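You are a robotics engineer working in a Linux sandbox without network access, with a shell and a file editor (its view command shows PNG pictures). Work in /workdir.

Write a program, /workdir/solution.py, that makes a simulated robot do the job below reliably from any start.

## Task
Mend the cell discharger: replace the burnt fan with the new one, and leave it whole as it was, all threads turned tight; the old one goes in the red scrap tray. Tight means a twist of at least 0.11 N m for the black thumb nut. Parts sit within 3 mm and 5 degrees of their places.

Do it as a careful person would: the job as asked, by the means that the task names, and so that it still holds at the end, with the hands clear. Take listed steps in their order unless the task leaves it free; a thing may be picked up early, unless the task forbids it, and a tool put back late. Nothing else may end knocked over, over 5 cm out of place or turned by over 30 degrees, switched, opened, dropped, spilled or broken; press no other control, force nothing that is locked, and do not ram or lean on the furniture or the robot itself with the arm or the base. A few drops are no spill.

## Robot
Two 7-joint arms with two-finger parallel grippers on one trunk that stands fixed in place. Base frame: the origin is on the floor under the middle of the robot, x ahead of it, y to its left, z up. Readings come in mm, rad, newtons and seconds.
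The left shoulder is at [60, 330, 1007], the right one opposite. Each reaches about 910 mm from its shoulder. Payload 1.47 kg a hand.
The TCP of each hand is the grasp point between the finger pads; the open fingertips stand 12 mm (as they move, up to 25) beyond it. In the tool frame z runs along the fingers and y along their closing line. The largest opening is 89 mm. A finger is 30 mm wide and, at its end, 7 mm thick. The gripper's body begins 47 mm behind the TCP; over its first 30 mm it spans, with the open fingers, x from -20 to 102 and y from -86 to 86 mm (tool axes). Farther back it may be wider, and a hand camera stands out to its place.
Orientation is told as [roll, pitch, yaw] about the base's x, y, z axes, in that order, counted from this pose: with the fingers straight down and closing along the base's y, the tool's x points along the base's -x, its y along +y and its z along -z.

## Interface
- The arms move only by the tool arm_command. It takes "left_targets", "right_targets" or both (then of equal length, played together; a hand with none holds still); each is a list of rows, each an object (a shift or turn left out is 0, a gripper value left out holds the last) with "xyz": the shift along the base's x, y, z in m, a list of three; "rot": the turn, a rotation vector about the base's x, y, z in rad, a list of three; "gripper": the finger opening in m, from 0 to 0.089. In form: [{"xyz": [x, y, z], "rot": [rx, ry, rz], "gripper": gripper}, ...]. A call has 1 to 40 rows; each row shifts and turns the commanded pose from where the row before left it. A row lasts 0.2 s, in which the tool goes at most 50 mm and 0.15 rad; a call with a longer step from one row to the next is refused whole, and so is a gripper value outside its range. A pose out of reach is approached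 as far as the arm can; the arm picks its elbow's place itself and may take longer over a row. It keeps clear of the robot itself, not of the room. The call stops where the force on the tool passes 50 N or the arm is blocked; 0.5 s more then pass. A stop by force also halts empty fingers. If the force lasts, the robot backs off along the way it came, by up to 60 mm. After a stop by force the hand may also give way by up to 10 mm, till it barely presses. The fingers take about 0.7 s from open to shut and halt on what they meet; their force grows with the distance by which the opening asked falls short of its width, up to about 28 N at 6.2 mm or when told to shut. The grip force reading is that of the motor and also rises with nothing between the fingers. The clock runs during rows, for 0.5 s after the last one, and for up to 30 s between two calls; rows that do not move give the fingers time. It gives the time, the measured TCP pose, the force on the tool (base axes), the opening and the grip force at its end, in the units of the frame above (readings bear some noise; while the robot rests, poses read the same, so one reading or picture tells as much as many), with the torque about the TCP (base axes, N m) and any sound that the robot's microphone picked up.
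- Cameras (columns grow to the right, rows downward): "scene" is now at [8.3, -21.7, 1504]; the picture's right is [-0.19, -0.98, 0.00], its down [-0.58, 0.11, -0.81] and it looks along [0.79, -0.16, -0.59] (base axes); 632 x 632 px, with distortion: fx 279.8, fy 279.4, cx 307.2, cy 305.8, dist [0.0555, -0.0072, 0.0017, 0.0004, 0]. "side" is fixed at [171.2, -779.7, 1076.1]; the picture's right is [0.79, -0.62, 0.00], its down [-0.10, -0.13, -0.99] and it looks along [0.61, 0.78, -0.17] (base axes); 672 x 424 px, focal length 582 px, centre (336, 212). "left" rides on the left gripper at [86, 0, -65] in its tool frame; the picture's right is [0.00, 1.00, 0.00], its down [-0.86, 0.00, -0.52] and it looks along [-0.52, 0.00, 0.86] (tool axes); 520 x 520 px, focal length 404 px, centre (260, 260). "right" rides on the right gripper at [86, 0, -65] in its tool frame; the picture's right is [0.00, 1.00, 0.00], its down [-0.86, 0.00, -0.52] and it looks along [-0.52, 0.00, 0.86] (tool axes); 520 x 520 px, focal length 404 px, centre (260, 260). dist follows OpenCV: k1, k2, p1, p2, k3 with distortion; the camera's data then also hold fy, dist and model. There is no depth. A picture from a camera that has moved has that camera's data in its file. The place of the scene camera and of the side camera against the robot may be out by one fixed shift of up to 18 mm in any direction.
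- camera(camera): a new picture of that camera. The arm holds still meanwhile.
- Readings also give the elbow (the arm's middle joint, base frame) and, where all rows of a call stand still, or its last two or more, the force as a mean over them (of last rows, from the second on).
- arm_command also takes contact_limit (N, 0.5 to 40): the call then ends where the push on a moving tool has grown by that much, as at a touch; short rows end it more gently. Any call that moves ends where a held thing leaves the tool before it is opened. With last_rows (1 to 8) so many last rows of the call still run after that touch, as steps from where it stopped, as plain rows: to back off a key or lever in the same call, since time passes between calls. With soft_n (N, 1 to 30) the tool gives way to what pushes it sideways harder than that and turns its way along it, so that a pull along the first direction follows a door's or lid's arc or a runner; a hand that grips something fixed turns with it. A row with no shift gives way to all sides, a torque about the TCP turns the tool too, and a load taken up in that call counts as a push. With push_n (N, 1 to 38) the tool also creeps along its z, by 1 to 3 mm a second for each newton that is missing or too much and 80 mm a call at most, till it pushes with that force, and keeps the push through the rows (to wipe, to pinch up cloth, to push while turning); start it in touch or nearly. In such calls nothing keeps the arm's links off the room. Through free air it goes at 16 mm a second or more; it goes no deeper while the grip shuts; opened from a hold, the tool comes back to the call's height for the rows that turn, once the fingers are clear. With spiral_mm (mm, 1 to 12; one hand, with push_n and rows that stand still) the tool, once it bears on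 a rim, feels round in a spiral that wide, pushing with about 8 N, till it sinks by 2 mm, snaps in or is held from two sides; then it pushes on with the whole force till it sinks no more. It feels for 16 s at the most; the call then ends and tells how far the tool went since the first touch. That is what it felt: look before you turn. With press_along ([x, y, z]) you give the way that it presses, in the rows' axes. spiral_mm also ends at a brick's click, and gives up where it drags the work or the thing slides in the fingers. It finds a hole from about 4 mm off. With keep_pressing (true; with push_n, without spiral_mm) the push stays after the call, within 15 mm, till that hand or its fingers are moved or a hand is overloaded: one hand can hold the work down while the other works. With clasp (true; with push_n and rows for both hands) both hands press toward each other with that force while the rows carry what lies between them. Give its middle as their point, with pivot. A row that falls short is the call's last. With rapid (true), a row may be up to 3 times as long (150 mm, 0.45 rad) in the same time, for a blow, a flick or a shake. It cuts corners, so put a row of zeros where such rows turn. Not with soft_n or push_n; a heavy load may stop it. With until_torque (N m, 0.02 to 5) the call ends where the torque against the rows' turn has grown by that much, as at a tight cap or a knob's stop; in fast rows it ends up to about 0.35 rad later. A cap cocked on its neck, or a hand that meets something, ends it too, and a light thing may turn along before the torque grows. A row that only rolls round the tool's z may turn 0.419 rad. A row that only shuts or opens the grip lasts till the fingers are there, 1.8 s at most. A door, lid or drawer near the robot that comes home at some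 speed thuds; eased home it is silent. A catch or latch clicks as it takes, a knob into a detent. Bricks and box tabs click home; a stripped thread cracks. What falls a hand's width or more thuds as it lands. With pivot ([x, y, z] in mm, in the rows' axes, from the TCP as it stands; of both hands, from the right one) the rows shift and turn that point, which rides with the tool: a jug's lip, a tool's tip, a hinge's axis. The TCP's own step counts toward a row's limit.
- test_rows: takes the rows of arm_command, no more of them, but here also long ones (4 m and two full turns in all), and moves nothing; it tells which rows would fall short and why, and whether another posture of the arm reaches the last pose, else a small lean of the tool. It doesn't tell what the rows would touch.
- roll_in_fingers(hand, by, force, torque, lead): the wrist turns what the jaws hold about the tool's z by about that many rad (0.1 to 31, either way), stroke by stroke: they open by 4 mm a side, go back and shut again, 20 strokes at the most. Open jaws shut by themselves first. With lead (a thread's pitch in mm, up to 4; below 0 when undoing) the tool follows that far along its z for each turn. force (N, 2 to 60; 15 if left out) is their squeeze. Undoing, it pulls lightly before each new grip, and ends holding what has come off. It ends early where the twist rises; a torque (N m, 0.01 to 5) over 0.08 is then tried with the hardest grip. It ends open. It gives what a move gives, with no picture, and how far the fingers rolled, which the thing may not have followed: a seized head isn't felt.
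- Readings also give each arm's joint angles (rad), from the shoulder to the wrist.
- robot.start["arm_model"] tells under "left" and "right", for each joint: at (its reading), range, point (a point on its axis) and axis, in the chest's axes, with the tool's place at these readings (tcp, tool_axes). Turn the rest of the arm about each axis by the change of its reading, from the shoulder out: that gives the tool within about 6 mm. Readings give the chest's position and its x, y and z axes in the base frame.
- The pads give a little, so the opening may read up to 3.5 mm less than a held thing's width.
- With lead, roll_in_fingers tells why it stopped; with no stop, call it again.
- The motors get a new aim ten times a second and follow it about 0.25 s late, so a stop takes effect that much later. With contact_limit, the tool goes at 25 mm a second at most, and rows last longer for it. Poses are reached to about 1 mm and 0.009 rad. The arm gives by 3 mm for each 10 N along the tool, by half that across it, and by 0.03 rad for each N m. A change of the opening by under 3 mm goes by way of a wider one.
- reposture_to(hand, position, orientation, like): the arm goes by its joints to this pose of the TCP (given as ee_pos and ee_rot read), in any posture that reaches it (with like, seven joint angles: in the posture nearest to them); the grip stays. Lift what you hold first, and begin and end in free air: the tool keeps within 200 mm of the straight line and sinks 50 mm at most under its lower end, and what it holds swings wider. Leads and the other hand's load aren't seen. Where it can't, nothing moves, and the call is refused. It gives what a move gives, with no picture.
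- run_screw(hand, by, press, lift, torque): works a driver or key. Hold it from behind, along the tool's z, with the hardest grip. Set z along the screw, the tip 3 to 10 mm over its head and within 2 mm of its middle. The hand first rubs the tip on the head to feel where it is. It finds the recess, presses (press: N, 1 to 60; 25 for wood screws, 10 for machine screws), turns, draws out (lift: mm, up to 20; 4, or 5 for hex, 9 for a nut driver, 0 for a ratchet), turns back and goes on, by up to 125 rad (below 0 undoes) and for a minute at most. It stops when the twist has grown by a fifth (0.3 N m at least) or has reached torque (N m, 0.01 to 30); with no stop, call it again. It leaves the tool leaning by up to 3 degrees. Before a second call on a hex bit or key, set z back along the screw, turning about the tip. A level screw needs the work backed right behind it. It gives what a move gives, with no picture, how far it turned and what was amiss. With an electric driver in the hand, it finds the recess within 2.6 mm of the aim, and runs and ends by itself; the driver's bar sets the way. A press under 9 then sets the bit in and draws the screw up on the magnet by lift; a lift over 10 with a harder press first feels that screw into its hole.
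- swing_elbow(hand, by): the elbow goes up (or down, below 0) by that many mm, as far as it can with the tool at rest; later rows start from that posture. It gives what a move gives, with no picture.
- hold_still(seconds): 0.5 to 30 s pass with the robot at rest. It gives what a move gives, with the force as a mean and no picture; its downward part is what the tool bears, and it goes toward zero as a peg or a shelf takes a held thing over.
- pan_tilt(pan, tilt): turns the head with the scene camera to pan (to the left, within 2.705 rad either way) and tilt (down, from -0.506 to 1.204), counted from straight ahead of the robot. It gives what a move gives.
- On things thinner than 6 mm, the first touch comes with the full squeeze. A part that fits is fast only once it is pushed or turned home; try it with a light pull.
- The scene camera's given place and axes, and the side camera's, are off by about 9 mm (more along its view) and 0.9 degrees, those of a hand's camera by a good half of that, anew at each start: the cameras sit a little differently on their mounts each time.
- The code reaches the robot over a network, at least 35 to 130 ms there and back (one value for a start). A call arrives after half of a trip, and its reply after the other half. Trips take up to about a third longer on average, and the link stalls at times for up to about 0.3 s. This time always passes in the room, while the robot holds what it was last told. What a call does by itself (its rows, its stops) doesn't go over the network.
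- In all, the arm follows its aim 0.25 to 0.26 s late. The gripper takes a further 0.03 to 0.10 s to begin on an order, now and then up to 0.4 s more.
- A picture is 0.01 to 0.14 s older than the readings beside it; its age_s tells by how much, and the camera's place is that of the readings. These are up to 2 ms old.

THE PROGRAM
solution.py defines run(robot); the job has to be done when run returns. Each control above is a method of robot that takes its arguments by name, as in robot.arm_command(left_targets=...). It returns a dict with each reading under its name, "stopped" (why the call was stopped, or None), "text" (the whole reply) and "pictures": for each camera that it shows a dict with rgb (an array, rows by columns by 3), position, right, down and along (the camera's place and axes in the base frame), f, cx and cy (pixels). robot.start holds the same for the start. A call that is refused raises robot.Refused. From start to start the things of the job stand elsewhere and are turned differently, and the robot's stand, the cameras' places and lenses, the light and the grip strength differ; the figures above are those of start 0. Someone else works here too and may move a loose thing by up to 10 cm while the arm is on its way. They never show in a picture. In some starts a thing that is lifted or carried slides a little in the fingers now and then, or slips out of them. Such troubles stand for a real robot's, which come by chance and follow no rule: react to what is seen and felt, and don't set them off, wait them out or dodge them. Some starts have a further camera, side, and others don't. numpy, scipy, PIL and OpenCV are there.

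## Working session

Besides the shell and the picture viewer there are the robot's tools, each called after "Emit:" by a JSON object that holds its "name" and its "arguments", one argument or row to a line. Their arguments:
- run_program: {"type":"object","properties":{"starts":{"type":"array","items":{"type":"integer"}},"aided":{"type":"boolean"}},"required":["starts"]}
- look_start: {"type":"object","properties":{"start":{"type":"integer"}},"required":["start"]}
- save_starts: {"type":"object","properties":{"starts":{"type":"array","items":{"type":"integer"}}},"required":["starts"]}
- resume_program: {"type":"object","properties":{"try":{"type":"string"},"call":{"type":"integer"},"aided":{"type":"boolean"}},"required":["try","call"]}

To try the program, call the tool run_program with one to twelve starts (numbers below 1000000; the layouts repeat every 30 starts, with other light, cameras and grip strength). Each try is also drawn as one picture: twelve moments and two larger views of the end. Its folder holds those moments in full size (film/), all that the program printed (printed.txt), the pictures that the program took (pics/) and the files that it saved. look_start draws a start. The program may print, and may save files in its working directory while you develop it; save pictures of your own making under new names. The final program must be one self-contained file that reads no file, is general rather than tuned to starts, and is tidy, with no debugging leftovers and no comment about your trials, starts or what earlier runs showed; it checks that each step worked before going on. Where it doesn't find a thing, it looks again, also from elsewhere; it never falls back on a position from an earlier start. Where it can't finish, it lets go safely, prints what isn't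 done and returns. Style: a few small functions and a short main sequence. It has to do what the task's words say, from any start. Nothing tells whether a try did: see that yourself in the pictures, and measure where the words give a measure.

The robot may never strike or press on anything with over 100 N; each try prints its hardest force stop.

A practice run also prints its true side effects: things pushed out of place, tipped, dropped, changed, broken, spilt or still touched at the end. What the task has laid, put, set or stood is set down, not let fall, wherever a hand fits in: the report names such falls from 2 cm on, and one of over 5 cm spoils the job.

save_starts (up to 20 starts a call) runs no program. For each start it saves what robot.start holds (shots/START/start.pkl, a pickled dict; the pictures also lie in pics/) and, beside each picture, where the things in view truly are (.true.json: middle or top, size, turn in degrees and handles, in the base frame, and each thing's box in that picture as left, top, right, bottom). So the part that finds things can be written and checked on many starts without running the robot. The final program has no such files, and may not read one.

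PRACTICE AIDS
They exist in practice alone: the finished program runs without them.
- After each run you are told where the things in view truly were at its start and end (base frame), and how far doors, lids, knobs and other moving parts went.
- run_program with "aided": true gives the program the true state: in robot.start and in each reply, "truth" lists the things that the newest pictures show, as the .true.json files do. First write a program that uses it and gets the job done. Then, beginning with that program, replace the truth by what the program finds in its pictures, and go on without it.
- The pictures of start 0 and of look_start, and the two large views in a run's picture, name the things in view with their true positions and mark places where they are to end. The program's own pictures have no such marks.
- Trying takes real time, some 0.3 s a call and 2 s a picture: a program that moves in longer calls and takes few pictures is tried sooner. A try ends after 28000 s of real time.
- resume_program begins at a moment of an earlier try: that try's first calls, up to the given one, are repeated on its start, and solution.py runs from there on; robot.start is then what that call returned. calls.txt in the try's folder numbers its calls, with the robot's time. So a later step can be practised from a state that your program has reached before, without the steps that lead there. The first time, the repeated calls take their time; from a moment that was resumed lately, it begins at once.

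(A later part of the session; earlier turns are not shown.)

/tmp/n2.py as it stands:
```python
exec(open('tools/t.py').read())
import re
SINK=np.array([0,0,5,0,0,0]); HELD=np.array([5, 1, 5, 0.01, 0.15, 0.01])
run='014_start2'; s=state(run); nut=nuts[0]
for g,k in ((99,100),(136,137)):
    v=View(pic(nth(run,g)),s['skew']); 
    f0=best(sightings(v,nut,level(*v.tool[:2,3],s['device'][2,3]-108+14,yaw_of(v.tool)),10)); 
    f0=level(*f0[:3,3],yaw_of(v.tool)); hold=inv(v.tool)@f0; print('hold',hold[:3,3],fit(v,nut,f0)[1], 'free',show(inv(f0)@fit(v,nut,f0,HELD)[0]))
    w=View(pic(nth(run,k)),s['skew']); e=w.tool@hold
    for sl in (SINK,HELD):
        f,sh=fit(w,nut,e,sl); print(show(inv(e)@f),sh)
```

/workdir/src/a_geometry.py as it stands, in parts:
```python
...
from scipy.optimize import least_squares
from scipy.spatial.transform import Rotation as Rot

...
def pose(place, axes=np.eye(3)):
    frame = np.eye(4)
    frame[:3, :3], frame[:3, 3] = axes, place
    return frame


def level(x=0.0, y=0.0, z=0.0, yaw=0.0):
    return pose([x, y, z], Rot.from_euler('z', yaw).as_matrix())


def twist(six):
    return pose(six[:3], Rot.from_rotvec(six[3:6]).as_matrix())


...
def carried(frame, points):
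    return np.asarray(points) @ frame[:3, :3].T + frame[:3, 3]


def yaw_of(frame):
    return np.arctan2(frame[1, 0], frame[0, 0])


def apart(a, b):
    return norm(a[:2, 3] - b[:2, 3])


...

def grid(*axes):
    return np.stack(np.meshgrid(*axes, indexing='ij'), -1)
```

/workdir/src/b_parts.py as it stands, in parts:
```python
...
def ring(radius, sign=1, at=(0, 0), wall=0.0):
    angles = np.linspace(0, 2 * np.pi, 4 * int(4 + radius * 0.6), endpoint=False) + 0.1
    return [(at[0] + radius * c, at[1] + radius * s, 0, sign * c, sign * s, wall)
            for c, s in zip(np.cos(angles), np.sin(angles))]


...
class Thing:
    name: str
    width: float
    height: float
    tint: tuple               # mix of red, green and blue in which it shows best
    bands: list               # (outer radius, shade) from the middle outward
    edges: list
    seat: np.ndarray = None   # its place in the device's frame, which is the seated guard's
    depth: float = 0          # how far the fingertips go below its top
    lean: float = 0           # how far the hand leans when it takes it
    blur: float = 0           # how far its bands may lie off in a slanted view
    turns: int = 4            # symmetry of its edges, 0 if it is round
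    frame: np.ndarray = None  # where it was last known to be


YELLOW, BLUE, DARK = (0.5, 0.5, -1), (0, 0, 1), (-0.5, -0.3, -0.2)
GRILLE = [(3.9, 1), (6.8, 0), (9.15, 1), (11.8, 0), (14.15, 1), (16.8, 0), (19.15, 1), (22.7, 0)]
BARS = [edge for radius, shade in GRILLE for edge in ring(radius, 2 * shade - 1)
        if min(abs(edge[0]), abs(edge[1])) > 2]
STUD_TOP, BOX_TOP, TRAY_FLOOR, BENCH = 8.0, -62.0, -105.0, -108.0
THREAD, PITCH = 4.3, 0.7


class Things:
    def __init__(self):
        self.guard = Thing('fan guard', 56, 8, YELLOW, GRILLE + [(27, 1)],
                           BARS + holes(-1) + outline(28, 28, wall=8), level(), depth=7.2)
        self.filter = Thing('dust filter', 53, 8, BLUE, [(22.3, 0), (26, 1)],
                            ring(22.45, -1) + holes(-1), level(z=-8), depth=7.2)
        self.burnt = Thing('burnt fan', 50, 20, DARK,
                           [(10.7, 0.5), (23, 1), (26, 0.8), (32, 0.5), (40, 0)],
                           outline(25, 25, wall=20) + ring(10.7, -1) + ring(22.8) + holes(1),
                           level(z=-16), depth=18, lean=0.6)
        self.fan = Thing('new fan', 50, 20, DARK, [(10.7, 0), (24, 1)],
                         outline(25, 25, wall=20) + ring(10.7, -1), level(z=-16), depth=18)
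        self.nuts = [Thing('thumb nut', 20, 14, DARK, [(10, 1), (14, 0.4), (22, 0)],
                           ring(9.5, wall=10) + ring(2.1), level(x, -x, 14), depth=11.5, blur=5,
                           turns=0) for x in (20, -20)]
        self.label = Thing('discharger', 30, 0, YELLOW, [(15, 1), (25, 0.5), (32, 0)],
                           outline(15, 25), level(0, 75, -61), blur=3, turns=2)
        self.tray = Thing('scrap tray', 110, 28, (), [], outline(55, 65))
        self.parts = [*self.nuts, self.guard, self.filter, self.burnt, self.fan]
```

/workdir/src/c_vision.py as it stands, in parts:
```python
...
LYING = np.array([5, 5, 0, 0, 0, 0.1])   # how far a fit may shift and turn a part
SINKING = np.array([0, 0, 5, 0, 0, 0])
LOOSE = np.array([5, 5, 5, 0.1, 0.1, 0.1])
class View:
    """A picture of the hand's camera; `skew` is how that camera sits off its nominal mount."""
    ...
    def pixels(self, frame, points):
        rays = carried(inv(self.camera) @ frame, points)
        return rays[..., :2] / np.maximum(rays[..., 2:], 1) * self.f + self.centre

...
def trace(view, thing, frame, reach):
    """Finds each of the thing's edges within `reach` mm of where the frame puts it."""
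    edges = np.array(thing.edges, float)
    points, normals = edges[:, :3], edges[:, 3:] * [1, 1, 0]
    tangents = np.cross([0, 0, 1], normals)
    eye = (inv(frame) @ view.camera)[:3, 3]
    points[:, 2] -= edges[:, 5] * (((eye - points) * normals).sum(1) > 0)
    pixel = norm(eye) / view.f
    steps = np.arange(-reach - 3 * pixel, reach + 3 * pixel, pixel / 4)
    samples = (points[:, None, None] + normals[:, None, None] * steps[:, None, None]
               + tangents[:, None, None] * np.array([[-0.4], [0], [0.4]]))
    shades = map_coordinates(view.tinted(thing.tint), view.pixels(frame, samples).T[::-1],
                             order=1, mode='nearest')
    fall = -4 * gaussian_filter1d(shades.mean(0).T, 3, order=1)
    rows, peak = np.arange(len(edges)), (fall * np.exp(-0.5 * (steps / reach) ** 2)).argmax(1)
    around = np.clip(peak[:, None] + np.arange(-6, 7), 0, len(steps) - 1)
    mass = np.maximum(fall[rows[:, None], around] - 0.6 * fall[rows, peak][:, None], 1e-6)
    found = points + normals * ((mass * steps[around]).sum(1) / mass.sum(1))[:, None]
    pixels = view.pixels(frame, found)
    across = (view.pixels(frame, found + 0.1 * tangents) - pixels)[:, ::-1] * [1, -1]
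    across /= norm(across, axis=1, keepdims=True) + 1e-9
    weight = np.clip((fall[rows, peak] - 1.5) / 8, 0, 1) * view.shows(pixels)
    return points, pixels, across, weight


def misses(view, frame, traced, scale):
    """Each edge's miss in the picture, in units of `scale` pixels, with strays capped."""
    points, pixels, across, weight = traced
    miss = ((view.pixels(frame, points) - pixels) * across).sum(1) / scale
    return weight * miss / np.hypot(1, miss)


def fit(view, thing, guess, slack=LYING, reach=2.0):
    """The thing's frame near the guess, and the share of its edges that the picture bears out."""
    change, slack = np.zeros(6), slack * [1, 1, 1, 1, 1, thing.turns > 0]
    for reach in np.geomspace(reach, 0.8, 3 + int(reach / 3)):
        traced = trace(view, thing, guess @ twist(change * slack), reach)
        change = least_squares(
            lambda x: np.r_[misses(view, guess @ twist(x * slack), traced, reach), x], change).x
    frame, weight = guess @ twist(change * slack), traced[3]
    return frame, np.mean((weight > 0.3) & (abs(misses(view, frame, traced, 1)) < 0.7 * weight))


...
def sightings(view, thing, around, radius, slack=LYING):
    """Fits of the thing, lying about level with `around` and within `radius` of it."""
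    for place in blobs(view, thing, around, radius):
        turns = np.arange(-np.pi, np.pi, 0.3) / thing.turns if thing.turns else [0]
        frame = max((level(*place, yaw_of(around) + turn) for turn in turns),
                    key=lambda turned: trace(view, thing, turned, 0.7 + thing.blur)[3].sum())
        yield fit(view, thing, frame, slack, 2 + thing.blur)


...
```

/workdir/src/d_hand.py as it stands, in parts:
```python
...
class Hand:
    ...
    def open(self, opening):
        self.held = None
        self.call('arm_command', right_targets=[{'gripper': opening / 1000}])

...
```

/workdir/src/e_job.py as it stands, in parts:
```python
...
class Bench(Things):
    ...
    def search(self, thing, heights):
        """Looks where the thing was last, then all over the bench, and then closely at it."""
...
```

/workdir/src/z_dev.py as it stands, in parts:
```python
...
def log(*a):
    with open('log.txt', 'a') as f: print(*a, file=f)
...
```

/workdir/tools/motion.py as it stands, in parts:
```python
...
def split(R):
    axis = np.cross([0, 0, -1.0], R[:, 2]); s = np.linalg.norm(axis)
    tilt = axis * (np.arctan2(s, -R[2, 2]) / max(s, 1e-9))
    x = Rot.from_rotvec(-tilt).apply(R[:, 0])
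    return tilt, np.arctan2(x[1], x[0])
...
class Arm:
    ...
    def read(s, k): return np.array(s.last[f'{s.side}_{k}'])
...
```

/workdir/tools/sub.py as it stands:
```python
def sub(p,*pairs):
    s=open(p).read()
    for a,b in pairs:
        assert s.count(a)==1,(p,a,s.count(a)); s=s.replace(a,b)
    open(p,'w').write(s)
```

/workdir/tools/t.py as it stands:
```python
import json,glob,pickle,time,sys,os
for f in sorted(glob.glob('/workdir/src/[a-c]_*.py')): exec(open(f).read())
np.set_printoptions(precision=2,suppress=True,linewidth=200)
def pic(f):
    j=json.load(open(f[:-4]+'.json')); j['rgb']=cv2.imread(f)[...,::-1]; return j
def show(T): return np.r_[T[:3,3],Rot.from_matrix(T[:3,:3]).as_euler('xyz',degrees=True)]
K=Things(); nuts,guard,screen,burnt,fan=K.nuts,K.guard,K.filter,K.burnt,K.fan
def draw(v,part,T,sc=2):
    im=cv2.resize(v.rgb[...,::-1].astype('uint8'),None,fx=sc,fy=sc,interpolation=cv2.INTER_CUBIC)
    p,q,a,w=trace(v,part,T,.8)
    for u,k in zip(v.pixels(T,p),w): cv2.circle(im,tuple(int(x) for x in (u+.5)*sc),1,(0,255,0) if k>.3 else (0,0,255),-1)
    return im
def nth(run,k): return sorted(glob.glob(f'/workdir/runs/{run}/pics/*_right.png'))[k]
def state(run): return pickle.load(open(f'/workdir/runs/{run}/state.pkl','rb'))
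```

View /workdir/v/a.png

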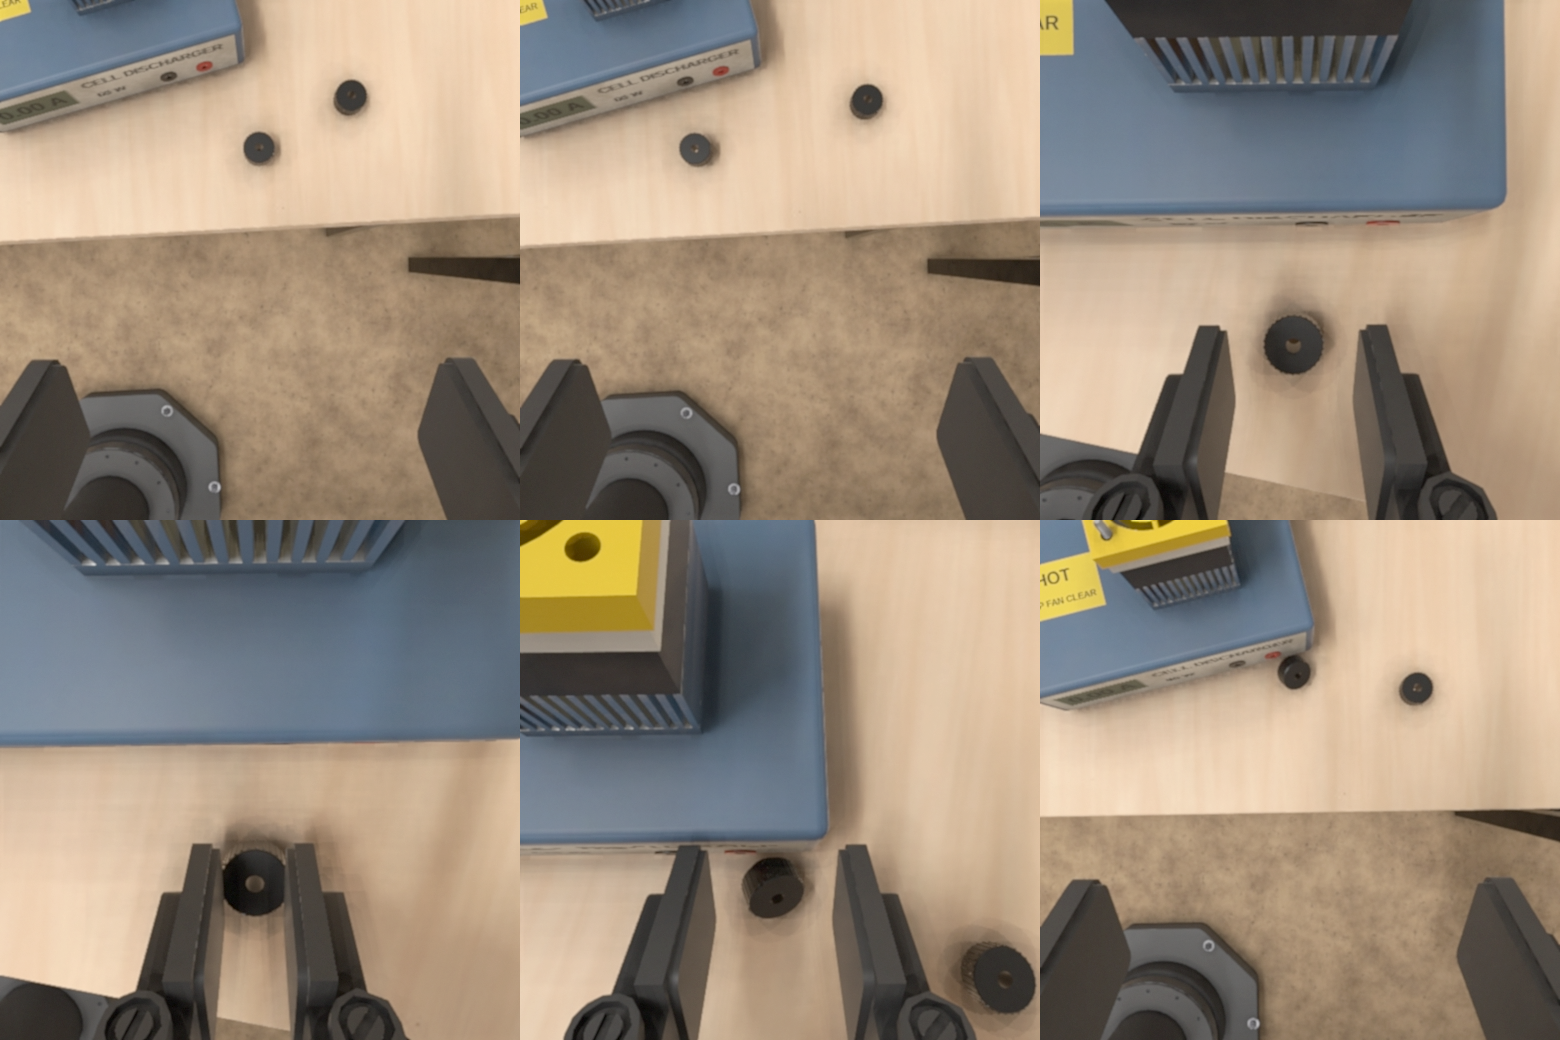

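```bash
cd /workdir && grep -B9 -A3 "not screwed" runs/015_start6/log.txt | sed 's/F \[[^]]*\] //' | grep -v travel | cut -c1-220; grep -B16 "by=31" runs/015_start6/log.txt | head -24 | sed 's/F \[[^]]*\] //' | grep -v "settle" | cut -c1-170; echo ==28; grep -B4 -A3 "TROUBLE" runs/015_start28/log.txt | sed 's/F \[[^]]*\] //' | cut -c1-170;  echo ==29; grep -B6 -A5 "TROUBLE" runs/015_start29/log.txt | grep FIT | cut -c1-170
```

```text
#316 screw_on>move [647.9, -125.7, 904.3] [0.0, 0.007, 0.773] o 29.8 j -0.483 2.534 t 819.0
#318 screw_on>rest>home [559.8, -250.2, 999.9] [-0.002, 0.003, 3.138] o 29.8 j -0.058 0.157 t 824.5
#321 screw_on>seated>over_stack>look_from PIC113 [ 633.04 -100.99  885.17]
   FIT screw_on>seated>over_stack [653.84 -28.01 787.16   0.     0.   -15.59] s1.00 []
   DEVICE [ 633.45 -100.62  848.16    0.      0.    -15.56]
   FIT screw_on>seated [ 647.92 -124.63  862.16    0.      0.    -15.56] s0.16 []
!!TROUBLE the nut is not screwed down tight
#324 find>seated>over_stack>look_from PIC114 [ 633.2  -100.06  886.37]
#304 screw_on>slip_on>move contact_limit=3 [647.6, -126.1, 880.1] [0.002, -0.003, 2.869] o 18.8 j -0.335 0.48 t 759.2 stopped in row 7 (right hand): touch
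#305 screw_on>slip_on>is_down PIC110 [ 647.19 -125.29  879.98]
   FIT slip_on>is_down>check_hold>refit [ 646.53 -125.23  865.67   -0.41    0.01  -15.57] s0.64 [0.53, 0.14, 0.14]
   ABOVE screw_on>slip_on>is_down -0.5
#306 screw_on>slip_on>open [647.6, -126.1, 880.0] [0.004, -0.002, 2.868] o 31.5 j -0.337 0.483 t 761.0
#310 screw_on>roll by=31 torque=0.15 [647.5, -126.1, 880.4] [0.002, 0.002, 2.74] o 28.8 j -0.353 0.606 t 773.8 fingers rolled: 0.14 stopped: the twist at the wrist rose t
--
==28
#155 close_in>go>travel>move [688.0, -383.4, 901.2] [-0.002, -0.002, -2.538] o 63.9 j 0.059 -0.668 t 583.1
#156 close_in>go>travel>move [687.6, -383.3, 794.1] [-0.002, -0.002, -2.538] o 63.9 j 0.054 -0.661 t 585.1
#157 take>pick_up>lift>close_in PIC49 [ 687.84 -383.04  794.32]
   FIT pick_up>lift>close_in>refit [ 688.01 -383.18  760.05    0.      0.     34.28] s0.01 [-0.14]
!!TROUBLE the new fan is no longer there
#158 look_from>go>travel>move [688.4, -384.2, 900.7] [-0.002, -0.002, -2.538] o 63.9 j 0.061 -0.668 t 587.0
#159 look_from>go>travel>move [578.8, -373.6, 917.0] [0.002, 0.539, 3.055] o 88.1 j -0.016 0.021 t 589.8
#160 find>search>look_down_on>look_from PIC50 [ 579.12 -373.45  917.06]
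--
#335 take>pick_up>lift>shut_on [725.2, -462.1, 767.7] [0.0, 0.005, 2.969] o 19.8 j -0.079 -0.059 t 1017.6
#336 screw_on>take>pick_up>lift PIC119 [ 725.77 -461.42  767.7 ]
   FIT screw_on>take>pick_up>lift [ 725.31 -461.4   754.05    0.      0.     -9.75] s0.88 []
#337 take>pick_up>lift>move [725.3, -461.9, 777.3] [0.0, 0.005, 2.969] o 19.8 j -0.079 -0.059 t 1019.9
!!TROUBLE the thumb nut left the fingers
#338 look_from>go>travel>move [725.3, -462.9, 900.2] [0.0, 0.005, 2.969] o 0.0 j -0.084 -0.052 t 1022.3 heard: thud
#339 look_from>go>travel>move [616.1, -440.5, 918.1] [-0.005, 0.54, 2.943] o 88.2 j -0.099 -0.047 t 1024.2
#340 find>search>look_down_on>look_from PIC120 [ 616.53 -440.26  918.02]
==29
   FIT pick_up>find>search>seen [ 610.67 -281.28  753.54    0.      0.     -2.61] s0.64 [0.41, 0.39, 0.32]
   FIT pick_up>lift>close_in>refit [ 610.67 -281.28  753.54    0.      0.     -2.68] s0.00 [-0.15]
   FIT pick_up>find>search>seen [ 592.31 -227.4   753.54    0.      0.     -2.68] s0.82 [0.45, 0.45, 0.3]
```

```bash
cd /workdir && cat > tools/stats.py <<'E'
import sys,glob,re,collections
import numpy as np
S=collections.defaultdict(list)
for d in sorted(glob.glob(f'/workdir/runs/{sys.argv[1]}_start*'),key=lambda s:int(s.split('start')[1])):
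    step=''; out=[]
    for l in open(d+'/log.txt'):
        if l.startswith('==STEP'): step=l.split()[1][:6]+' '+l.split()[-1]
        if m:=re.match(r'\s+FIT (\S+) \[.*?\] s(\S+)',l):
            who='>'.join(m.group(1).split('>')[-2:])
            if 'survey' not in m.group(1): S[who+' '+(step.split()[-1] if 'over_stack' not in who else '')].append(float(m.group(2)))
        if m:=re.match(r'\s+ABOVE (\S+) (\S+)',l): S['ABOVE '+m.group(1).split('>')[-1]+' '+step.split()[-1]].append(float(m.group(2)))
        if 'SLID' in l: out.append(step+' slid'+re.sub(r'\s+',' ',l[l.index('['):].strip()))
        if 'push_n' in l: out.append(step+' SPIRAL')
        if 'TROUBLE' in l: out.append(step+' !!'+l[10:].strip())
    print(d.split('start')[1],'; '.join(out)[:int(sys.argv[2]) if len(sys.argv)>2 else 600])
if len(sys.argv)>3:
  for k in sorted(S): v=np.array(S[k]); print('%-40s n%d'%(k,len(v)),np.round(np.percentile(v,[0,10,50,90,100]),2))
E
python tools/stats.py 015 500 1
```

```text
0 take_o nut slid[ 0. 0. 1.29 -0. 0. 0. ]; take_o nut slid[-0. -0. -1.85 -0. 0. -0. ]; put_on guard SPIRAL
1 take_o nut slid[ 0. 0. -1.37 0. 0. 0. ]; take_o nut slid[-0. 0. -0.86 0. 0. -0. ]; put_on guard SPIRAL; screw_ nut SPIRAL; screw_ nut slid[ 0. 0. 0.79 -0. 0. -0. ]; screw_ nut SPIRAL
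3 survey survey !!the guard shows in too few pictures; survey survey !!the guard shows in too few pictures; survey survey !!the guard shows in too few pictures; survey survey !!the guard shows in too few pictures; survey survey !!the guard shows in too few pictures; survey survey !!the guard shows in too few pictures
4 take_o nut slid[ 0. 0. -1.41 -0. 0. -0. ]; put_on fan SPIRAL; put_on filter SPIRAL
5 take_o nut slid[ 0. 0. -1.39 -0. 0. -0. ]; take_o nut slid[ 0. 0. 1.63 -0. 0. 0. ]; put_on fan SPIRAL; put_on filter SPIRAL; put_on guard SPIRAL; screw_ nut !!the thumb nut is no longer there; screw_ nut !!the thumb nut left the fingers; screw_ nut !!the thumb nut is no longer there; screw_ nut !!the thumb nut is not to be seen; screw_ nut !!the thumb nut is not to be seen; screw_ nut !!the thumb nut is not to be seen
6 take_o nut slid[ 0. -0.01 -0.8 0. 0. 0. ]; scrap fan slid[ 0.03 0. -0.97 -0. 0. -0. ]; screw_ nut !!the nut is not screwed down tight; screw_ nut slid[ 0. 0. -5.05 0. 0. -0. ]; screw_ nut SPIRAL
7 take_o nut slid[ 0. 0. -0.71 0. 0. -0. ]; take_o nut slid[ 0. -0. -1.06 -0. 0. 0. ]; put_on filter slid[-0. 0. -3.78 -0. 0. 0. ]; put_on guard SPIRAL; screw_ nut slid[-0. 0. 0.91 0. 0. -0. ]; screw_ nut SPIRAL; screw_ nut slid[ 0. -0. 0.68 -0. 0. 0. ]
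8 survey survey !!the guard shows in too few pictures; survey survey !!the guard shows in too few pictures; survey survey !!the guard shows in too few pictures; survey survey !!the guard shows in too few pictures; survey survey !!the guard shows in too few pictures; survey survey !!the guard shows in too few pictures
9 take_o nut slid[-0. -0. 1.49 -0. 0. -0. ]; take_o nut slid[-0. 0. -1.28 0. 0. 0. ]; take_o filter slid[ 0.54 -0.15 0.59 0.03 -0.06 -0.03]; put_on fan SPIRAL; put_on filter SPIRAL
10 take_o nut slid[ 0. 0. -1.28 -0. 0. 0. ]; take_o nut slid[ 0. 0. -1.96 -0. 0. 0. ]; put_on fan SPIRAL
28 take_o nut slid[ 0. 0. -1.67 0. 0. 0. ]; put_on fan !!the new fan is no longer there; put_on fan slid[-0.28 0.01 -1.21 0.52 1.07 -0.28]; screw_ nut SPIRAL; screw_ nut !!the thumb nut left the fingers; screw_ nut SPIRAL
29 take_o nut slid[ 0. 0. 2.05 -0. 0. 0. ]; screw_ nut !!the thumb nut is no longer there
ABOVE is_down fan                        n14 [-0.4  -0.17  0.25 39.48 41.6 ]
ABOVE is_down filter                     n13 [-0.2  -0.2   0.2  17.94 22.5 ]
ABOVE is_down guard                      n14 [-0.3  -0.2   0.15  6.77 13.5 ]
ABOVE is_down nut                        n25 [-0.9  -0.6  -0.3   2.06  2.5 ]
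ABOVE set_down fan                       n14 [-0.3   0.03  0.95  1.2   1.2 ]
ABOVE set_down filter                    n10 [-0.3  -0.21  0.05  0.31  0.4 ]
ABOVE set_down guard                     n10 [-0.3  -0.21 -0.    0.11  0.2 ]
ABOVE set_down nut                       n20 [-2.3  -0.22  0.4   0.54  0.9 ]
check_hold>refit fan                     n38 [0.55 0.6  0.66 0.71 0.79]
check_hold>refit filter                  n33 [0.85 0.89 0.95 1.   1.  ]
check_hold>refit guard                   n34 [0.84 0.88 0.9  0.94 0.94]
check_hold>refit nut                     n64 [0.54 0.64 0.79 0.9  0.98]
close_in>refit fan                       n15 [0.01 0.88 1.   1.   1.  ]
close_in>refit filter                    n10 [0.9  0.94 1.   1.   1.  ]
close_in>refit guard                     n10 [0.93 0.95 0.98 1.   1.  ]
close_in>refit nut                       n23 [0.   0.33 0.84 0.89 0.91]
find>seated fan                          n10 [0.74 0.78 0.8  0.84 0.85]
find>seated filter                       n10 [0.89 0.89 0.93 0.95 0.95]
find>seated guard                        n10 [0.94 0.94 0.97 0.97 0.97]
find>seated nut                          n21 [0.18 0.57 0.68 0.79 0.84]
pick_up>lift fan                         n24 [0.47 0.5  0.62 0.76 0.8 ]
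pick_up>lift filter                      n20 [0.72 0.9  0.94 0.99 1.  ]
pick_up>lift guard                       n20 [0.85 0.89 0.91 0.95 0.95]
pick_up>lift nut                         n20 [0.25 0.82 0.88 0.93 0.98]
put_on>seated fan                        n10 [0.76 0.83 0.93 0.94 0.95]
put_on>seated filter                     n10 [0.87 0.87 0.93 0.94 0.95]
put_on>seated guard                      n10 [0.94 0.95 0.96 0.97 0.98]
screw_on>seated nut                      n19 [0.16 0.55 0.68 0.8  0.86]
search>seen fan                          n45 [0.73 0.81 0.99 1.   1.  ]
search>seen filter                       n10 [0.82 0.83 0.92 1.   1.  ]
search>seen guard                        n10 [0.9  0.95 0.97 1.   1.  ]
search>seen nut                          n63 [0.29 0.45 0.55 0.64 0.95]
seated>over_stack                        n100 [1. 1. 1. 1. 1.]
slip_on>over_stack                       n49 [1. 1. 1. 1. 1.]
```

```bash
cd /workdir && sed -n '/^#307/,/^#316/p;/^#324/,/^#372/p' runs/015_start6/log.txt | sed 's/F \[[^]]*\] //' | grep -v -E "travel|settle" | cut -c1-250; for d in runs/015_start*; do echo -n "$d: "; grep -E "screw_on>roll" $d/log.txt | sed -E 's/.*rolled: ([-0-9.]*)( stopped: the twist)?.*/\1\2/; s/ stopped: the twist/T/' | tr '\n' ' '; echo; done
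```

```text
#310 screw_on>roll by=31 torque=0.15 [647.5, -126.1, 880.4] [0.002, 0.002, 2.74] o 28.8 j -0.353 0.606 t 773.8 fingers rolled: 0.14 stopped: the twist at the wrist rose to the torque asked for
#311 screw_on>roll by=0.8 torque=0.2 [647.6, -126.1, 880.3] [0.0, 0.0, 1.939] o 28.8 j -0.403 1.384 t 779.6 fingers rolled: 0.803
#312 screw_on>roll by=0.8 torque=0.2 [647.8, -126.0, 880.2] [0.002, 0.002, 1.141] o 28.8 j -0.482 2.154 t 785.7 fingers rolled: 0.803
#313 screw_on>roll by=0.8 torque=0.2 [647.8, -125.7, 880.4] [0.0, 0.004, 1.407] o 28.8 j -0.419 1.915 t 799.0 fingers rolled: 0.803
#314 screw_on>roll by=0.8 torque=0.2 [647.9, -125.7, 880.3] [0.0, 0.004, 0.609] o 30.7 j -0.517 2.672 t 804.8 fingers rolled: 0.803
#315 screw_on>roll by=0.8 torque=0.2 [647.7, -125.5, 880.5] [0.0, 0.007, 0.773] o 29.8 j -0.476 2.525 t 817.2 fingers rolled: 0.803
#316 screw_on>move [647.9, -125.7, 904.3] [0.0, 0.007, 0.773] o 29.8 j -0.483 2.534 t 819.0
#324 find>seated>over_stack>look_from PIC114 [ 633.2  -100.06  886.37]
   FIT pick_up>find>seated>over_stack [653.91 -28.43 787.16   0.     0.   -15.71] s1.00 []
   DEVICE [ 633.37 -100.99  848.16    0.      0.    -15.69]
   FIT take>pick_up>find>seated [ 648.18 -124.86  862.16    0.      0.    -15.69] s0.18 []
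#326 find>search>look_down_on>look_from PIC115 [ 543.51 -162.56  917.92]
   FIT pick_up>find>search>seen [ 645.63 -126.2   870.16    0.      0.    -15.44] s0.95 [0.55, 0.3, 0.3]
#333 pick_up>lift>close_in>move contact_limit=4 [645.0, -125.1, 884.4] [0.0, 0.002, 2.871] o 33.5 j 0.044 0.625 t 849.8
#339 take>pick_up>lift>roll by=-31 [648.7, -126.2, 890.0] [-0.005, -0.004, 0.246] o 19.5 j 0.663 -2.8 t 874.6 fingers rolled: -6.807 stopped: it has come off its thread and is still held
#340 take>pick_up>lift>move [647.7, -126.1, 896.1] [-0.005, -0.004, 0.246] o 19.5 j 0.667 -2.803 t 876.2
#343 screw_on>slip_on>over_stack>look_from PIC122 [ 633.11 -100.51  886.36]
   FIT screw_on>slip_on>over_stack [654.07 -28.72 787.16   0.     0.   -15.98] s1.00 []
   DEVICE [ 633.19 -101.19  848.16    0.      0.    -15.96]
   FIT screw_on>slip_on>check_hold>refit [ 633.18 -100.63  867.81   -0.3    -0.3   -15.6 ] s0.71 [0.7, 0.7, 0.6]
   SLID thumb nut [ 0.    0.   -5.05  0.    0.   -0.  ]
#344 screw_on>slip_on>move [647.0, -125.7, 891.5] [0.005, 0.005, 2.862] o 19.5 j 0.026 0.63 t 885.8
#355 screw_on>slip_on>move contact_limit=3 [647.3, -126.2, 884.5] [0.005, 0.005, 2.862] o 18.9 j 0.026 0.63 t 894.3 stopped in row 7 (right hand): touch
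#356 screw_on>slip_on>is_down PIC128 [ 646.9  -125.57  884.38]
   FIT slip_on>is_down>check_hold>refit [ 646.96 -125.7   865.73   -0.33   -0.28  -16.13] s0.66 [0.66, 0.6, 0.6]
   ABOVE screw_on>slip_on>is_down -0.5
#357 screw_on>slip_on>open [647.8, -126.0, 884.3] [0.005, 0.005, 2.862] o 32.5 j 0.026 0.63 t 896.0
#363 screw_on>roll by=31 torque=0.15 [647.8, -126.6, 877.8] [-0.002, 0.01, 0.576] o 29.5 j -0.387 2.756 t 959.9 fingers rolled: 17.977
#364 screw_on>roll by=31 torque=0.15 [647.8, -127.4, 876.2] [0.007, 0.014, 0.571] o 28.7 j -0.389 2.752 t 1029.0 fingers rolled: 18.85
#365 screw_on>roll by=31 torque=0.15 [648.1, -127.5, 876.2] [0.007, -0.007, 2.203] o 28.7 j -0.101 1.229 t 1050.3 fingers rolled: 1.117 stopped: the twist at the wrist rose to the torque asked for
#366 screw_on>roll by=0.8 torque=0.2 [647.9, -127.6, 876.2] [0.004, -0.009, 1.981] o 28.7 j -0.138 1.433 t 1062.3 fingers rolled: 0.017 stopped: the twist at the wrist rose to the torque asked for
#367 screw_on>move [647.9, -126.4, 900.7] [0.004, -0.009, 1.981] o 28.7 j -0.14 1.436 t 1064.1
#369 screw_on>rest>home [559.8, -249.9, 1000.2] [0.004, 0.002, -3.138] o 28.7 j -0.065 0.152 t 1067.7
#372 screw_on>seated>over_stack>look_from PIC132 [632.78 -99.71 886.44]
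runs/015_start0: 18.326 15.533 4.084T 0.279T 18.151 15.708 4.294T 0.017T 
runs/015_start1: 18.326 15.708 3.491T 0.279T 18.151 15.708 4.328T 0.035T 
runs/015_start10: 17.802 18.85 1.518T 0.279T 17.802 15.708 4.084T 0.279T 
runs/015_start28: 18.326 18.85 0.663T 0.017T 18.326 15.708 3.892T 0.035T 
runs/015_start29: 18.5 18.85 0.297T 0.297T 18.326 15.708 3.63T 0.017T 
runs/015_start3: 
runs/015_start4: 18.675 15.533 3.84T 0.017T 18.5 15.708 3.648T 0.035T 
runs/015_start5: 
runs/015_start6: 0.14T 0.803 0.803 0.803 0.803 0.803 17.977 18.85 1.117T 0.017T 17.977 15.708 4.311T 0.035T 
runs/015_start7: 18.5 18.85 0.89T 0.035T 18.5 18.85 0.471T 0.122T 
runs/015_start8: 
runs/015_start9: 17.802 16.057 4.276T 0.035T 17.977 18.85 1.1T 0.017T 
```

```bash
cd /workdir && python - <<'E'
exec(open('tools/t.py').read())
s=state('015_start5'); ims=[]
for k in (112,113,114,119,120,121,125):
    v=View(pic(nth('015_start5',k)),s['skew']); c=level(652,-339,749); d=norm(v.camera[:3,3]-c[:3,3]); h=int(22*v.f/d)
    u=v.pixels(c,[0,0,0]).astype(int); im=v.rgb[u[1]-h:u[1]+h,u[0]-h:u[0]+h,::-1]
    ims.append(cv2.resize((255*(im/255)**.5).astype('uint8'),(300,300),interpolation=cv2.INTER_CUBIC)); print(k,(v.camera[:3,3]-c[:3,3]),np.degrees(yaw_of(v.tool)))
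cv2.imwrite('v/a.png',np.hstack(ims[:5]))
E
grep -A6 "left the fingers" runs/015_start28/log.txt | grep FIT
```

```text
112 [-102.19   27.68  261.1 ] 2.2934602660446015
113 [  1.9   -3.74 145.15] 12.085815743229734
114 [-69.26  -3.   261.2 ] -0.5341117060775409
119 [ 11.25 -42.96 394.09] 0.18092447158324865
120 [-67.45  -5.33 261.38] -1.053974877267555
121 [-33.31  68.23 367.71] -32.925392932687004
125 [ -30.5  -154.4   367.61] -32.61605837579948
   FIT pick_up>find>search>seen [ 727.32 -462.42  754.05    0.      0.     -9.68] s0.64 [0.48, 0.27, 0.25]
```

View /workdir/v/a.png

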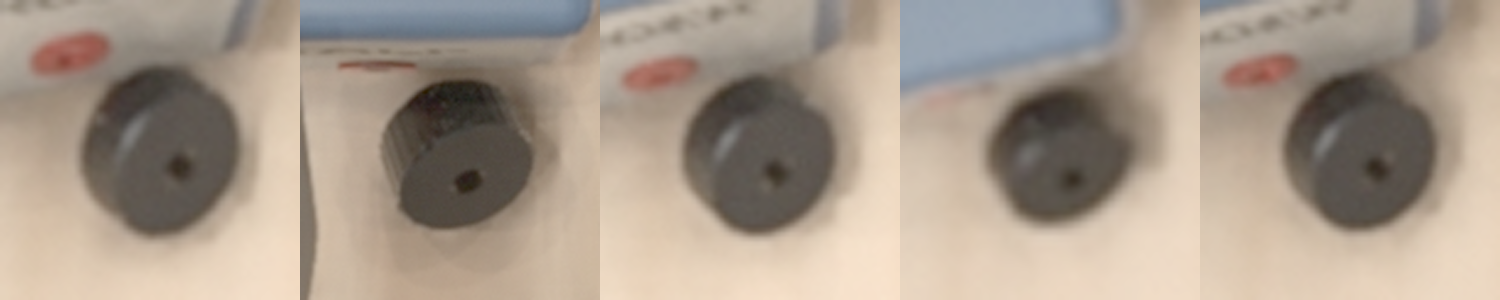

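```bash
cd /workdir && cp -r src src_015 && python - <<'E'
exec(open('tools/sub.py').read())
sub('src/a_geometry.py',
("from scipy.spatial.transform","from scipy.spatial import ConvexHull\nfrom scipy.spatial.transform"),
("def grid(","def unit(vectors):\n    return vectors / (norm(vectors, axis=-1, keepdims=True) + 1e-9)\n\n\ndef grid("))
sub('src/b_parts.py',
("    frame: np.ndarray = None  # where it was last known to be\n",
'''    frame: np.ndarray = None  # where it was last known to be

    def contour(self, eye):
        """Points of its edges as seen from `eye`, with their normals and tangents."""
        edges = np.array(self.edges, float)
        points, normals = edges[:, :3], edges[:, 3:] * [1, 1, 0]
        points[:, 2] -= edges[:, 5] * (((eye - points) * normals).sum(1) > 0)
        return points, normals, np.cross([0, 0, 1], normals)

    def tipped(self, frame, tilt):
        """Its frame when it has leaned forward from standing at `frame`."""
        axes = Rot.from_euler('y', tilt).as_matrix()
        x, _, z = (self.solid() @ axes.T).T
        return frame @ pose([-(x.min() + x.max()) / 2, 0, -self.height - z.min()], axes)

    def solid(self):
        return grid([-0.5, 0.5], [-0.5, 0.5], [-1, 0]).reshape(-1, 3) * [self.width, self.width, self.height]


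class Nut(Thing):
    """A knurled head on a collar; it may come to rest on the rims of both, or on its side."""
    tilts = (0.8, np.pi / 2)

    def solid(self):
        profile = (9.5, 0), (10, -0.55), (10, -9.4), (9.5, -10), (6, -14)
        return np.array([(x, y, z) for radius, z in profile for x, y, *_ in ring(radius)])

    def contour(self, eye):
        """Its silhouette, and the hole in the face that is turned to the eye."""
        solid, ray = self.solid(), unit(eye + [0.01, 0, 7])
        side = unit(np.cross([0, 0, 1], ray))
        flat = solid @ np.c_[side, np.cross(ray, side)]
        corners = ConvexHull(flat).vertices
        corners = np.r_[corners, corners[0]]
        way = np.r_[0, norm(np.diff(flat[corners], axis=0), axis=1).cumsum()]
        before, points, after = (
            np.transpose([np.interp(np.linspace(0, way[-1], 48, endpoint=False) + ahead, way[:-1], axis,
                                    period=way[-1]) for axis in solid[corners[:-1]].T])
            for ahead in (-1, 0, 1))
        normals = unit(np.cross(after - before, ray))
        hole = super().contour(eye)
        hole[0][:, 2] = 0 if ray[2] > 0 else -self.height
        return [np.vstack(pair) for pair in zip((points, normals, np.cross(ray, normals)), hole)]
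'''),
("    turns: int = 4 ","    turns: int = 4 "),
("""        self.nuts = [Thing('thumb nut', 20, 14, DARK, [(10, 1), (14, 0.4), (22, 0)],
                           ring(9.5, wall=10) + ring(2.1), level(x, -x, 14), depth=11.5, blur=5,
                           turns=0) for x in (20, -20)]""",
"""        self.nuts = [Nut('thumb nut', 20, 14, DARK, [(10, 1), (14, 0.4), (22, 0)], ring(2.1),
                         level(x, -x, 14), depth=11.5, blur=5, turns=0) for x in (20, -20)]"""),
("    frame: np.ndarray = None  # where it was last known to be\n","    frame: np.ndarray = None  # where it was last known to be\n    tilts = ()                # other ways in which it comes to rest\n"))
sub('src/c_vision.py',
("""    edges = np.array(thing.edges, float)
    points, normals = edges[:, :3], edges[:, 3:] * [1, 1, 0]
    tangents = np.cross([0, 0, 1], normals)
    eye = (inv(frame) @ view.camera)[:3, 3]
    points[:, 2] -= edges[:, 5] * (((eye - points) * normals).sum(1) > 0)
""","""    eye = (inv(frame) @ view.camera)[:3, 3]
    points, normals, tangents = thing.contour(eye)
"""),
("np.arange(len(edges))","np.arange(len(points))"),
("""    across = (view.pixels(frame, found + 0.1 * tangents) - pixels)[:, ::-1] * [1, -1]
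    across /= norm(across, axis=1, keepdims=True) + 1e-9
""","""    across = unit(view.pixels(frame, found + 0.1 * tangents) - pixels)[:, ::-1] * [1, -1]
"""),
("""    change, slack = np.zeros(6), slack * [1, 1, 1, 1, 1, thing.turns > 0]
    for reach in np.geomspace(reach, 0.8, 3 + int(reach / 3)):
        traced = trace(view, thing, guess @ twist(change * slack), reach)
        change = least_squares(
            lambda x: np.r_[misses(view, guess @ twist(x * slack), traced, reach), x], change).x
    frame, weight = guess @ twist(change * slack), traced[3]
""","""    change, spin = np.zeros(6), guess[:3, 2] * (not thing.turns)

    def moved(x):
        shift, turn = np.split(x * slack, 2)
        turn = Rot.from_rotvec(turn - spin * (spin @ turn)).as_matrix()
        return pose(guess[:3, 3] + shift, turn @ guess[:3, :3])

    for reach in np.geomspace(reach, 0.8, 3 + int(reach / 3)):
        traced = trace(view, thing, moved(change), reach)
        change = least_squares(lambda x: np.r_[misses(view, moved(x), traced, reach), x], change,
                               ftol=1e-4).x
    frame, weight = moved(change), traced[3]
"""),
("        yield fit(view, thing, frame, slack, 2 + thing.blur)\n",
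"""        frame, share = fit(view, thing, frame, slack, 2 + thing.blur)
        yield frame, share
        for tilt, yaw in product(thing.tilts * (0.2 < share < 0.75), np.arange(8) * np.pi / 4):
            fallen = thing.tipped(frame @ level(yaw=yaw), tilt)
            yield fit(view, thing, fallen, slack * [1, 1, 1, 1, 1, 5], 2.5)
"""))
E
sed -i 's/0.2 < share < 0.75)/0.2 < float(share) < 0.75)/' src/c_vision.py
cat > /tmp/n5.py <<'E'
exec(open('tools/t.py').read())
def tl(f): a=f[:3,2]; return '(%.1f %.1f %.1f tilt %d az %d)'%(*carried(f,[0,0,-7]),np.degrees(np.arccos(a[2].clip(-1,1))),np.degrees(np.arctan2(a[1],a[0])))
run='015_start5'; s=state(run); nut=nuts[0]; ims=[]
for k,c,r in ((102,(610,-358),130),(104,(615,-307),130),(105,(615,-307),25),(112,(652,-339),130),(113,(652,-339),25),(114,(652,-339),130),(119,(652,-339),260),(115,(652,-339),260),(116,(741,39),130)):
    v=View(pic(nth(run,k)),s['skew']); t=time.time()
    F=sorted(sightings(v,nut,level(*c,753.8),r),key=lambda f:-f[1])
    print(k,'%.1fs'%(time.time()-t),*['%s %.2f'%(tl(f),sh) for f,sh in F[:3]])
    if k in (104,105,112,113):
        f=F[0][0]; u=(v.pixels(f,[0,0,-7])*5).astype(int); ims.append((255*(draw(v,nut,f,5)[u[1]-200:u[1]+200,u[0]-200:u[0]+200]/255)**.5).astype('uint8'))
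cv2.imwrite('v/a.png',np.hstack(ims))
E
python /tmp/n5.py; python /tmp/n2.py
```

```text
102 7.1s (639.7 -417.9 746.8 tilt 0 az 0) 0.71 (610.1 -357.9 746.8 tilt 0 az 0) 0.69 (609.7 -356.9 749.0 tilt 45 az -84) 0.69
104 6.2s (639.7 -418.0 746.8 tilt 0 az 0) 0.71 (615.6 -306.7 749.0 tilt 45 az -132) 0.71 (638.9 -418.9 749.1 tilt 47 az 72) 0.66
105 1.9s (615.3 -307.1 749.0 tilt 46 az -173) 0.47 (615.2 -307.1 746.8 tilt 0 az 0) 0.46 (615.1 -307.8 749.0 tilt 45 az 140) 0.44
112 5.7s (652.9 -339.0 749.0 tilt 45 az -139) 0.88 (640.0 -418.1 746.8 tilt 0 az 0) 0.71 (640.5 -418.6 749.0 tilt 45 az 131) 0.71
113 1.8s (652.7 -338.8 749.0 tilt 45 az -137) 0.69 (652.9 -339.1 749.4 tilt 50 az -146) 0.59 (650.8 -340.1 749.1 tilt 46 az 28) 0.47
114 7.7s (652.8 -338.9 749.0 tilt 46 az -141) 0.91 (652.8 -340.7 749.0 tilt 45 az 132) 0.72 (639.9 -417.8 746.8 tilt 0 az 0) 0.71
119 7.3s (652.9 -339.2 749.0 tilt 46 az -141) 0.99 (650.7 -340.7 749.3 tilt 49 az 28) 0.75 (650.7 -340.7 749.1 tilt 47 az 28) 0.75
115 7.7s (652.8 -338.9 749.7 tilt 54 az -138) 0.79 (649.3 -340.2 749.5 tilt 51 az 10) 0.69 (653.0 -339.0 749.8 tilt 89 az -134) 0.68
116 4.5s (783.6 -54.1 749.8 tilt 89 az 104) 0.43 (783.6 -52.9 749.8 tilt 89 az 13) 0.41 (784.2 -53.9 749.8 tilt 89 az 118) 0.41
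hold [-0.22  0.1  13.67] 0.6911764705882353 free [-0.33  0.09 -0.42 -0.48  1.04 -0.  ]
[ 0.    0.    0.05  0.    0.   -0.  ] 0.7794117647058824
[-0.1   0.12  0.02 -0.45 -0.59  0.  ] 0.7647058823529411
hold [ 0.18 -0.06 13.51] 0.7352941176470589 free [ 0.22 -0.03  0.2  -0.09 -0.1   0.  ]
[ 0.    0.    0.02 -0.    0.    0.  ] 0.6764705882352942
[ 0.52 -0.06  0.5  -0.29 -0.6   0.  ] 0.7352941176470589
```

View /workdir/v/a.png

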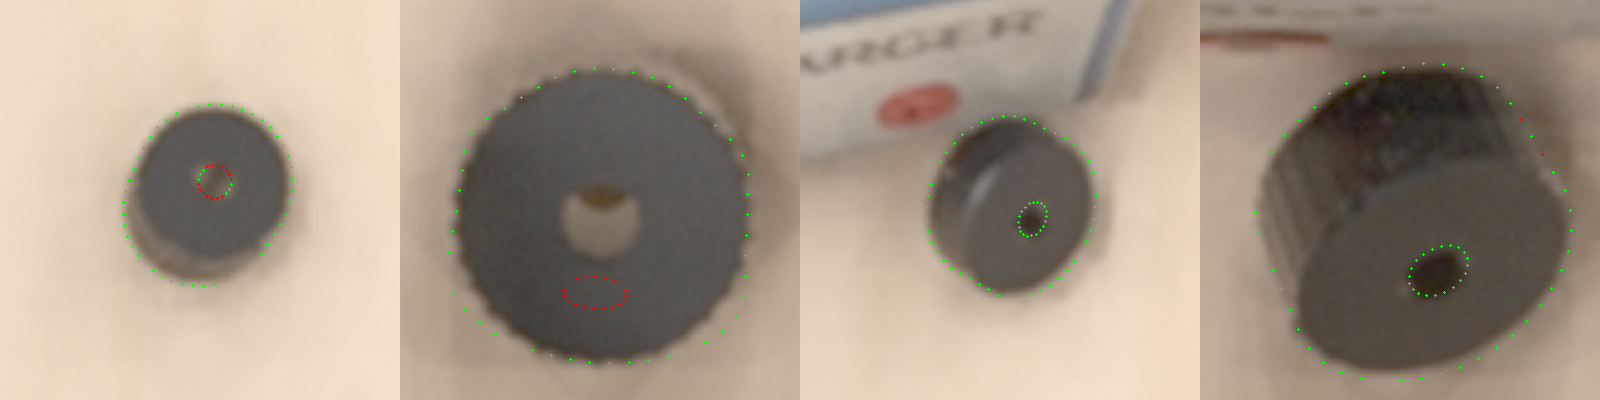

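```bash
cd /workdir && python - <<'E'
exec(open('tools/sub.py').read())
sub('src/b_parts.py',
("""    def solid(self):
        profile = (9.5, 0), (10, -0.55), (10, -9.4), (9.5, -10), (6, -14)
        return np.array([(x, y, z) for radius, z in profile for x, y, *_ in ring(radius)])

    def contour(self, eye):
        \"\"\"Its silhouette, and the hole in the face that is turned to the eye.\"\"\"
        solid, ray = self.solid(), unit(eye + [0.01, 0, 7])
""","""    solid = np.array([(x, y, z) for radius, z in ((9.5, 0), (9.8, -0.3), (9.8, -9.7), (6, -14))
                      for x, y, *_ in ring(radius)])

    def contour(self, eye):
        \"\"\"Its silhouette, and the hole in the face that is turned to the eye.\"\"\"
        solid, ray = self.solid, unit(eye + [0.01, 0, 7])
"""),
("np.pi / 2)\n\n    solid","np.pi / 2)\n    solid"),
("""
    def tipped(self, frame, tilt):
        \"\"\"Its frame when it has leaned forward from standing at `frame`.\"\"\"
        axes = Rot.from_euler('y', tilt).as_matrix()
        x, _, z = (self.solid() @ axes.T).T
        return frame @ pose([-(x.min() + x.max()) / 2, 0, -self.height - z.min()], axes)

    def solid(self):
        return grid([-0.5, 0.5], [-0.5, 0.5], [-1, 0]).reshape(-1, 3) * [self.width, self.width, self.height]
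""",""))
open('src/b_parts.py','w').write(open('src/b_parts.py').read().replace('''hole)]
''','''hole)]

    def tipped(self, frame, tilt):
        """Its frame when it has leaned forward from standing at `frame`."""
        axes = Rot.from_euler('y', tilt).as_matrix()
        x, _, z = (self.solid @ axes.T).T
        return frame @ pose([-(x.min() + x.max()) / 2, 0, -self.height - z.min()], axes)
'''))
sub('src/c_vision.py',
("    rows, peak = np.arange","    fall = fall if thing.turns else abs(fall)  # a nut's hole may look light or dark\n    rows, peak = np.arange"),
("""        for tilt, yaw in product(thing.tilts * (0.2 < float(share) < 0.75), np.arange(8) * np.pi / 4):
            fallen = thing.tipped(frame @ level(yaw=yaw), tilt)
            yield fit(view, thing, fallen, slack * [1, 1, 1, 1, 1, 5], 2.5)
""","""        for tilt, yaw in product(thing.tilts if 0.3 < share < 0.85 else (), np.arange(8) * np.pi / 4):
            fallen, share = fit(view, thing, thing.tipped(frame @ level(yaw=yaw), tilt), ROLLING, 2.5)
            yield fallen, share - 0.08
"""),
("SINKING =","ROLLING = np.array([5, 5, 0, 0, 0, 0.5])\nSINKING ="))
E
python /tmp/n5.py; python /tmp/n2.py; python /tmp/n.py 2>&1 | tail -1
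cat > tools/nuttest.py <<'E'
exec(open('tools/t.py').read())
import re
nut=nuts[0]; R={}
for d in sorted(glob.glob('runs/015_start*')):
    run=d[5:]
    if not os.path.exists(d+'/state.pkl'): continue
    s=state(run); step=''; k=0
    for l in open(d+'/log.txt'):
        if 'STEP' in l: step=l
        if m:=re.search(r'PIC(\d+)',l): k=int(m.group(1))
        if 'nut' in step and (m:=re.match(r'\s+FIT (\S+) \[(.*?)\] s(\S+)',l)) and 'over_stack' not in l and float(m.group(3))>.55 and not (run.endswith('t5') and k>111):
            x=np.array(m.group(2).split(),float); f=level(*x[:3],np.radians(x[5])); v=View(pic(nth(run,k)),s['skew']); kind='>'.join(m.group(1).split('>')[-2:])
            g,sh=fit(v,nut,f); e=[sh,*(inv(v.tool)@g-inv(v.tool)@f)[:2,3],fit(v,nut,g,LOOSE,3)[1]-sh]
            if 'seen' in kind:
                F=[q for q in sightings(v,nut,f,130)]; near=[q for q in F if apart(q[0],f)<15]; b=max(near,key=lambda q:q[1]); e+=[b[0][2,2]>.99, max([q[1] for q in F if apart(q[0],f)>15 and q[1]<.75] or [0])]
            R.setdefault(kind,[]).append(e)
for k,v in R.items(): v=np.array(v,float); print(k,len(v),'min',v.min(0),'med',np.median(v,0),'max',v.max(0))
E
python tools/nuttest.py
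```

```text
NameError: name 'Things' is not definedTraceback (most recent call last):
  File "/tmp/n5.py", line 1, in <module>
    exec(open('tools/t.py').read())
    ~~~~^^^^^^^^^^^^^^^^^^^^^^^^^^^
  File "<string>", line 7, in <module>
NameError: name 'Things' is not defined
Traceback (most recent call last):
  File "/tmp/n2.py", line 1, in <module>
    exec(open('tools/t.py').read())
    ~~~~^^^^^^^^^^^^^^^^^^^^^^^^^^^
  File "<string>", line 7, in <module>
NameError: name 'Things' is not defined
Traceback (most recent call last):
  File "/workdir/tools/nuttest.py", line 1, in <module>
    exec(open('tools/t.py').read())
    ~~~~^^^^^^^^^^^^^^^^^^^^^^^^^^^
  File "<string>", line 7, in <module>
NameError: name 'Things' is not defined
```

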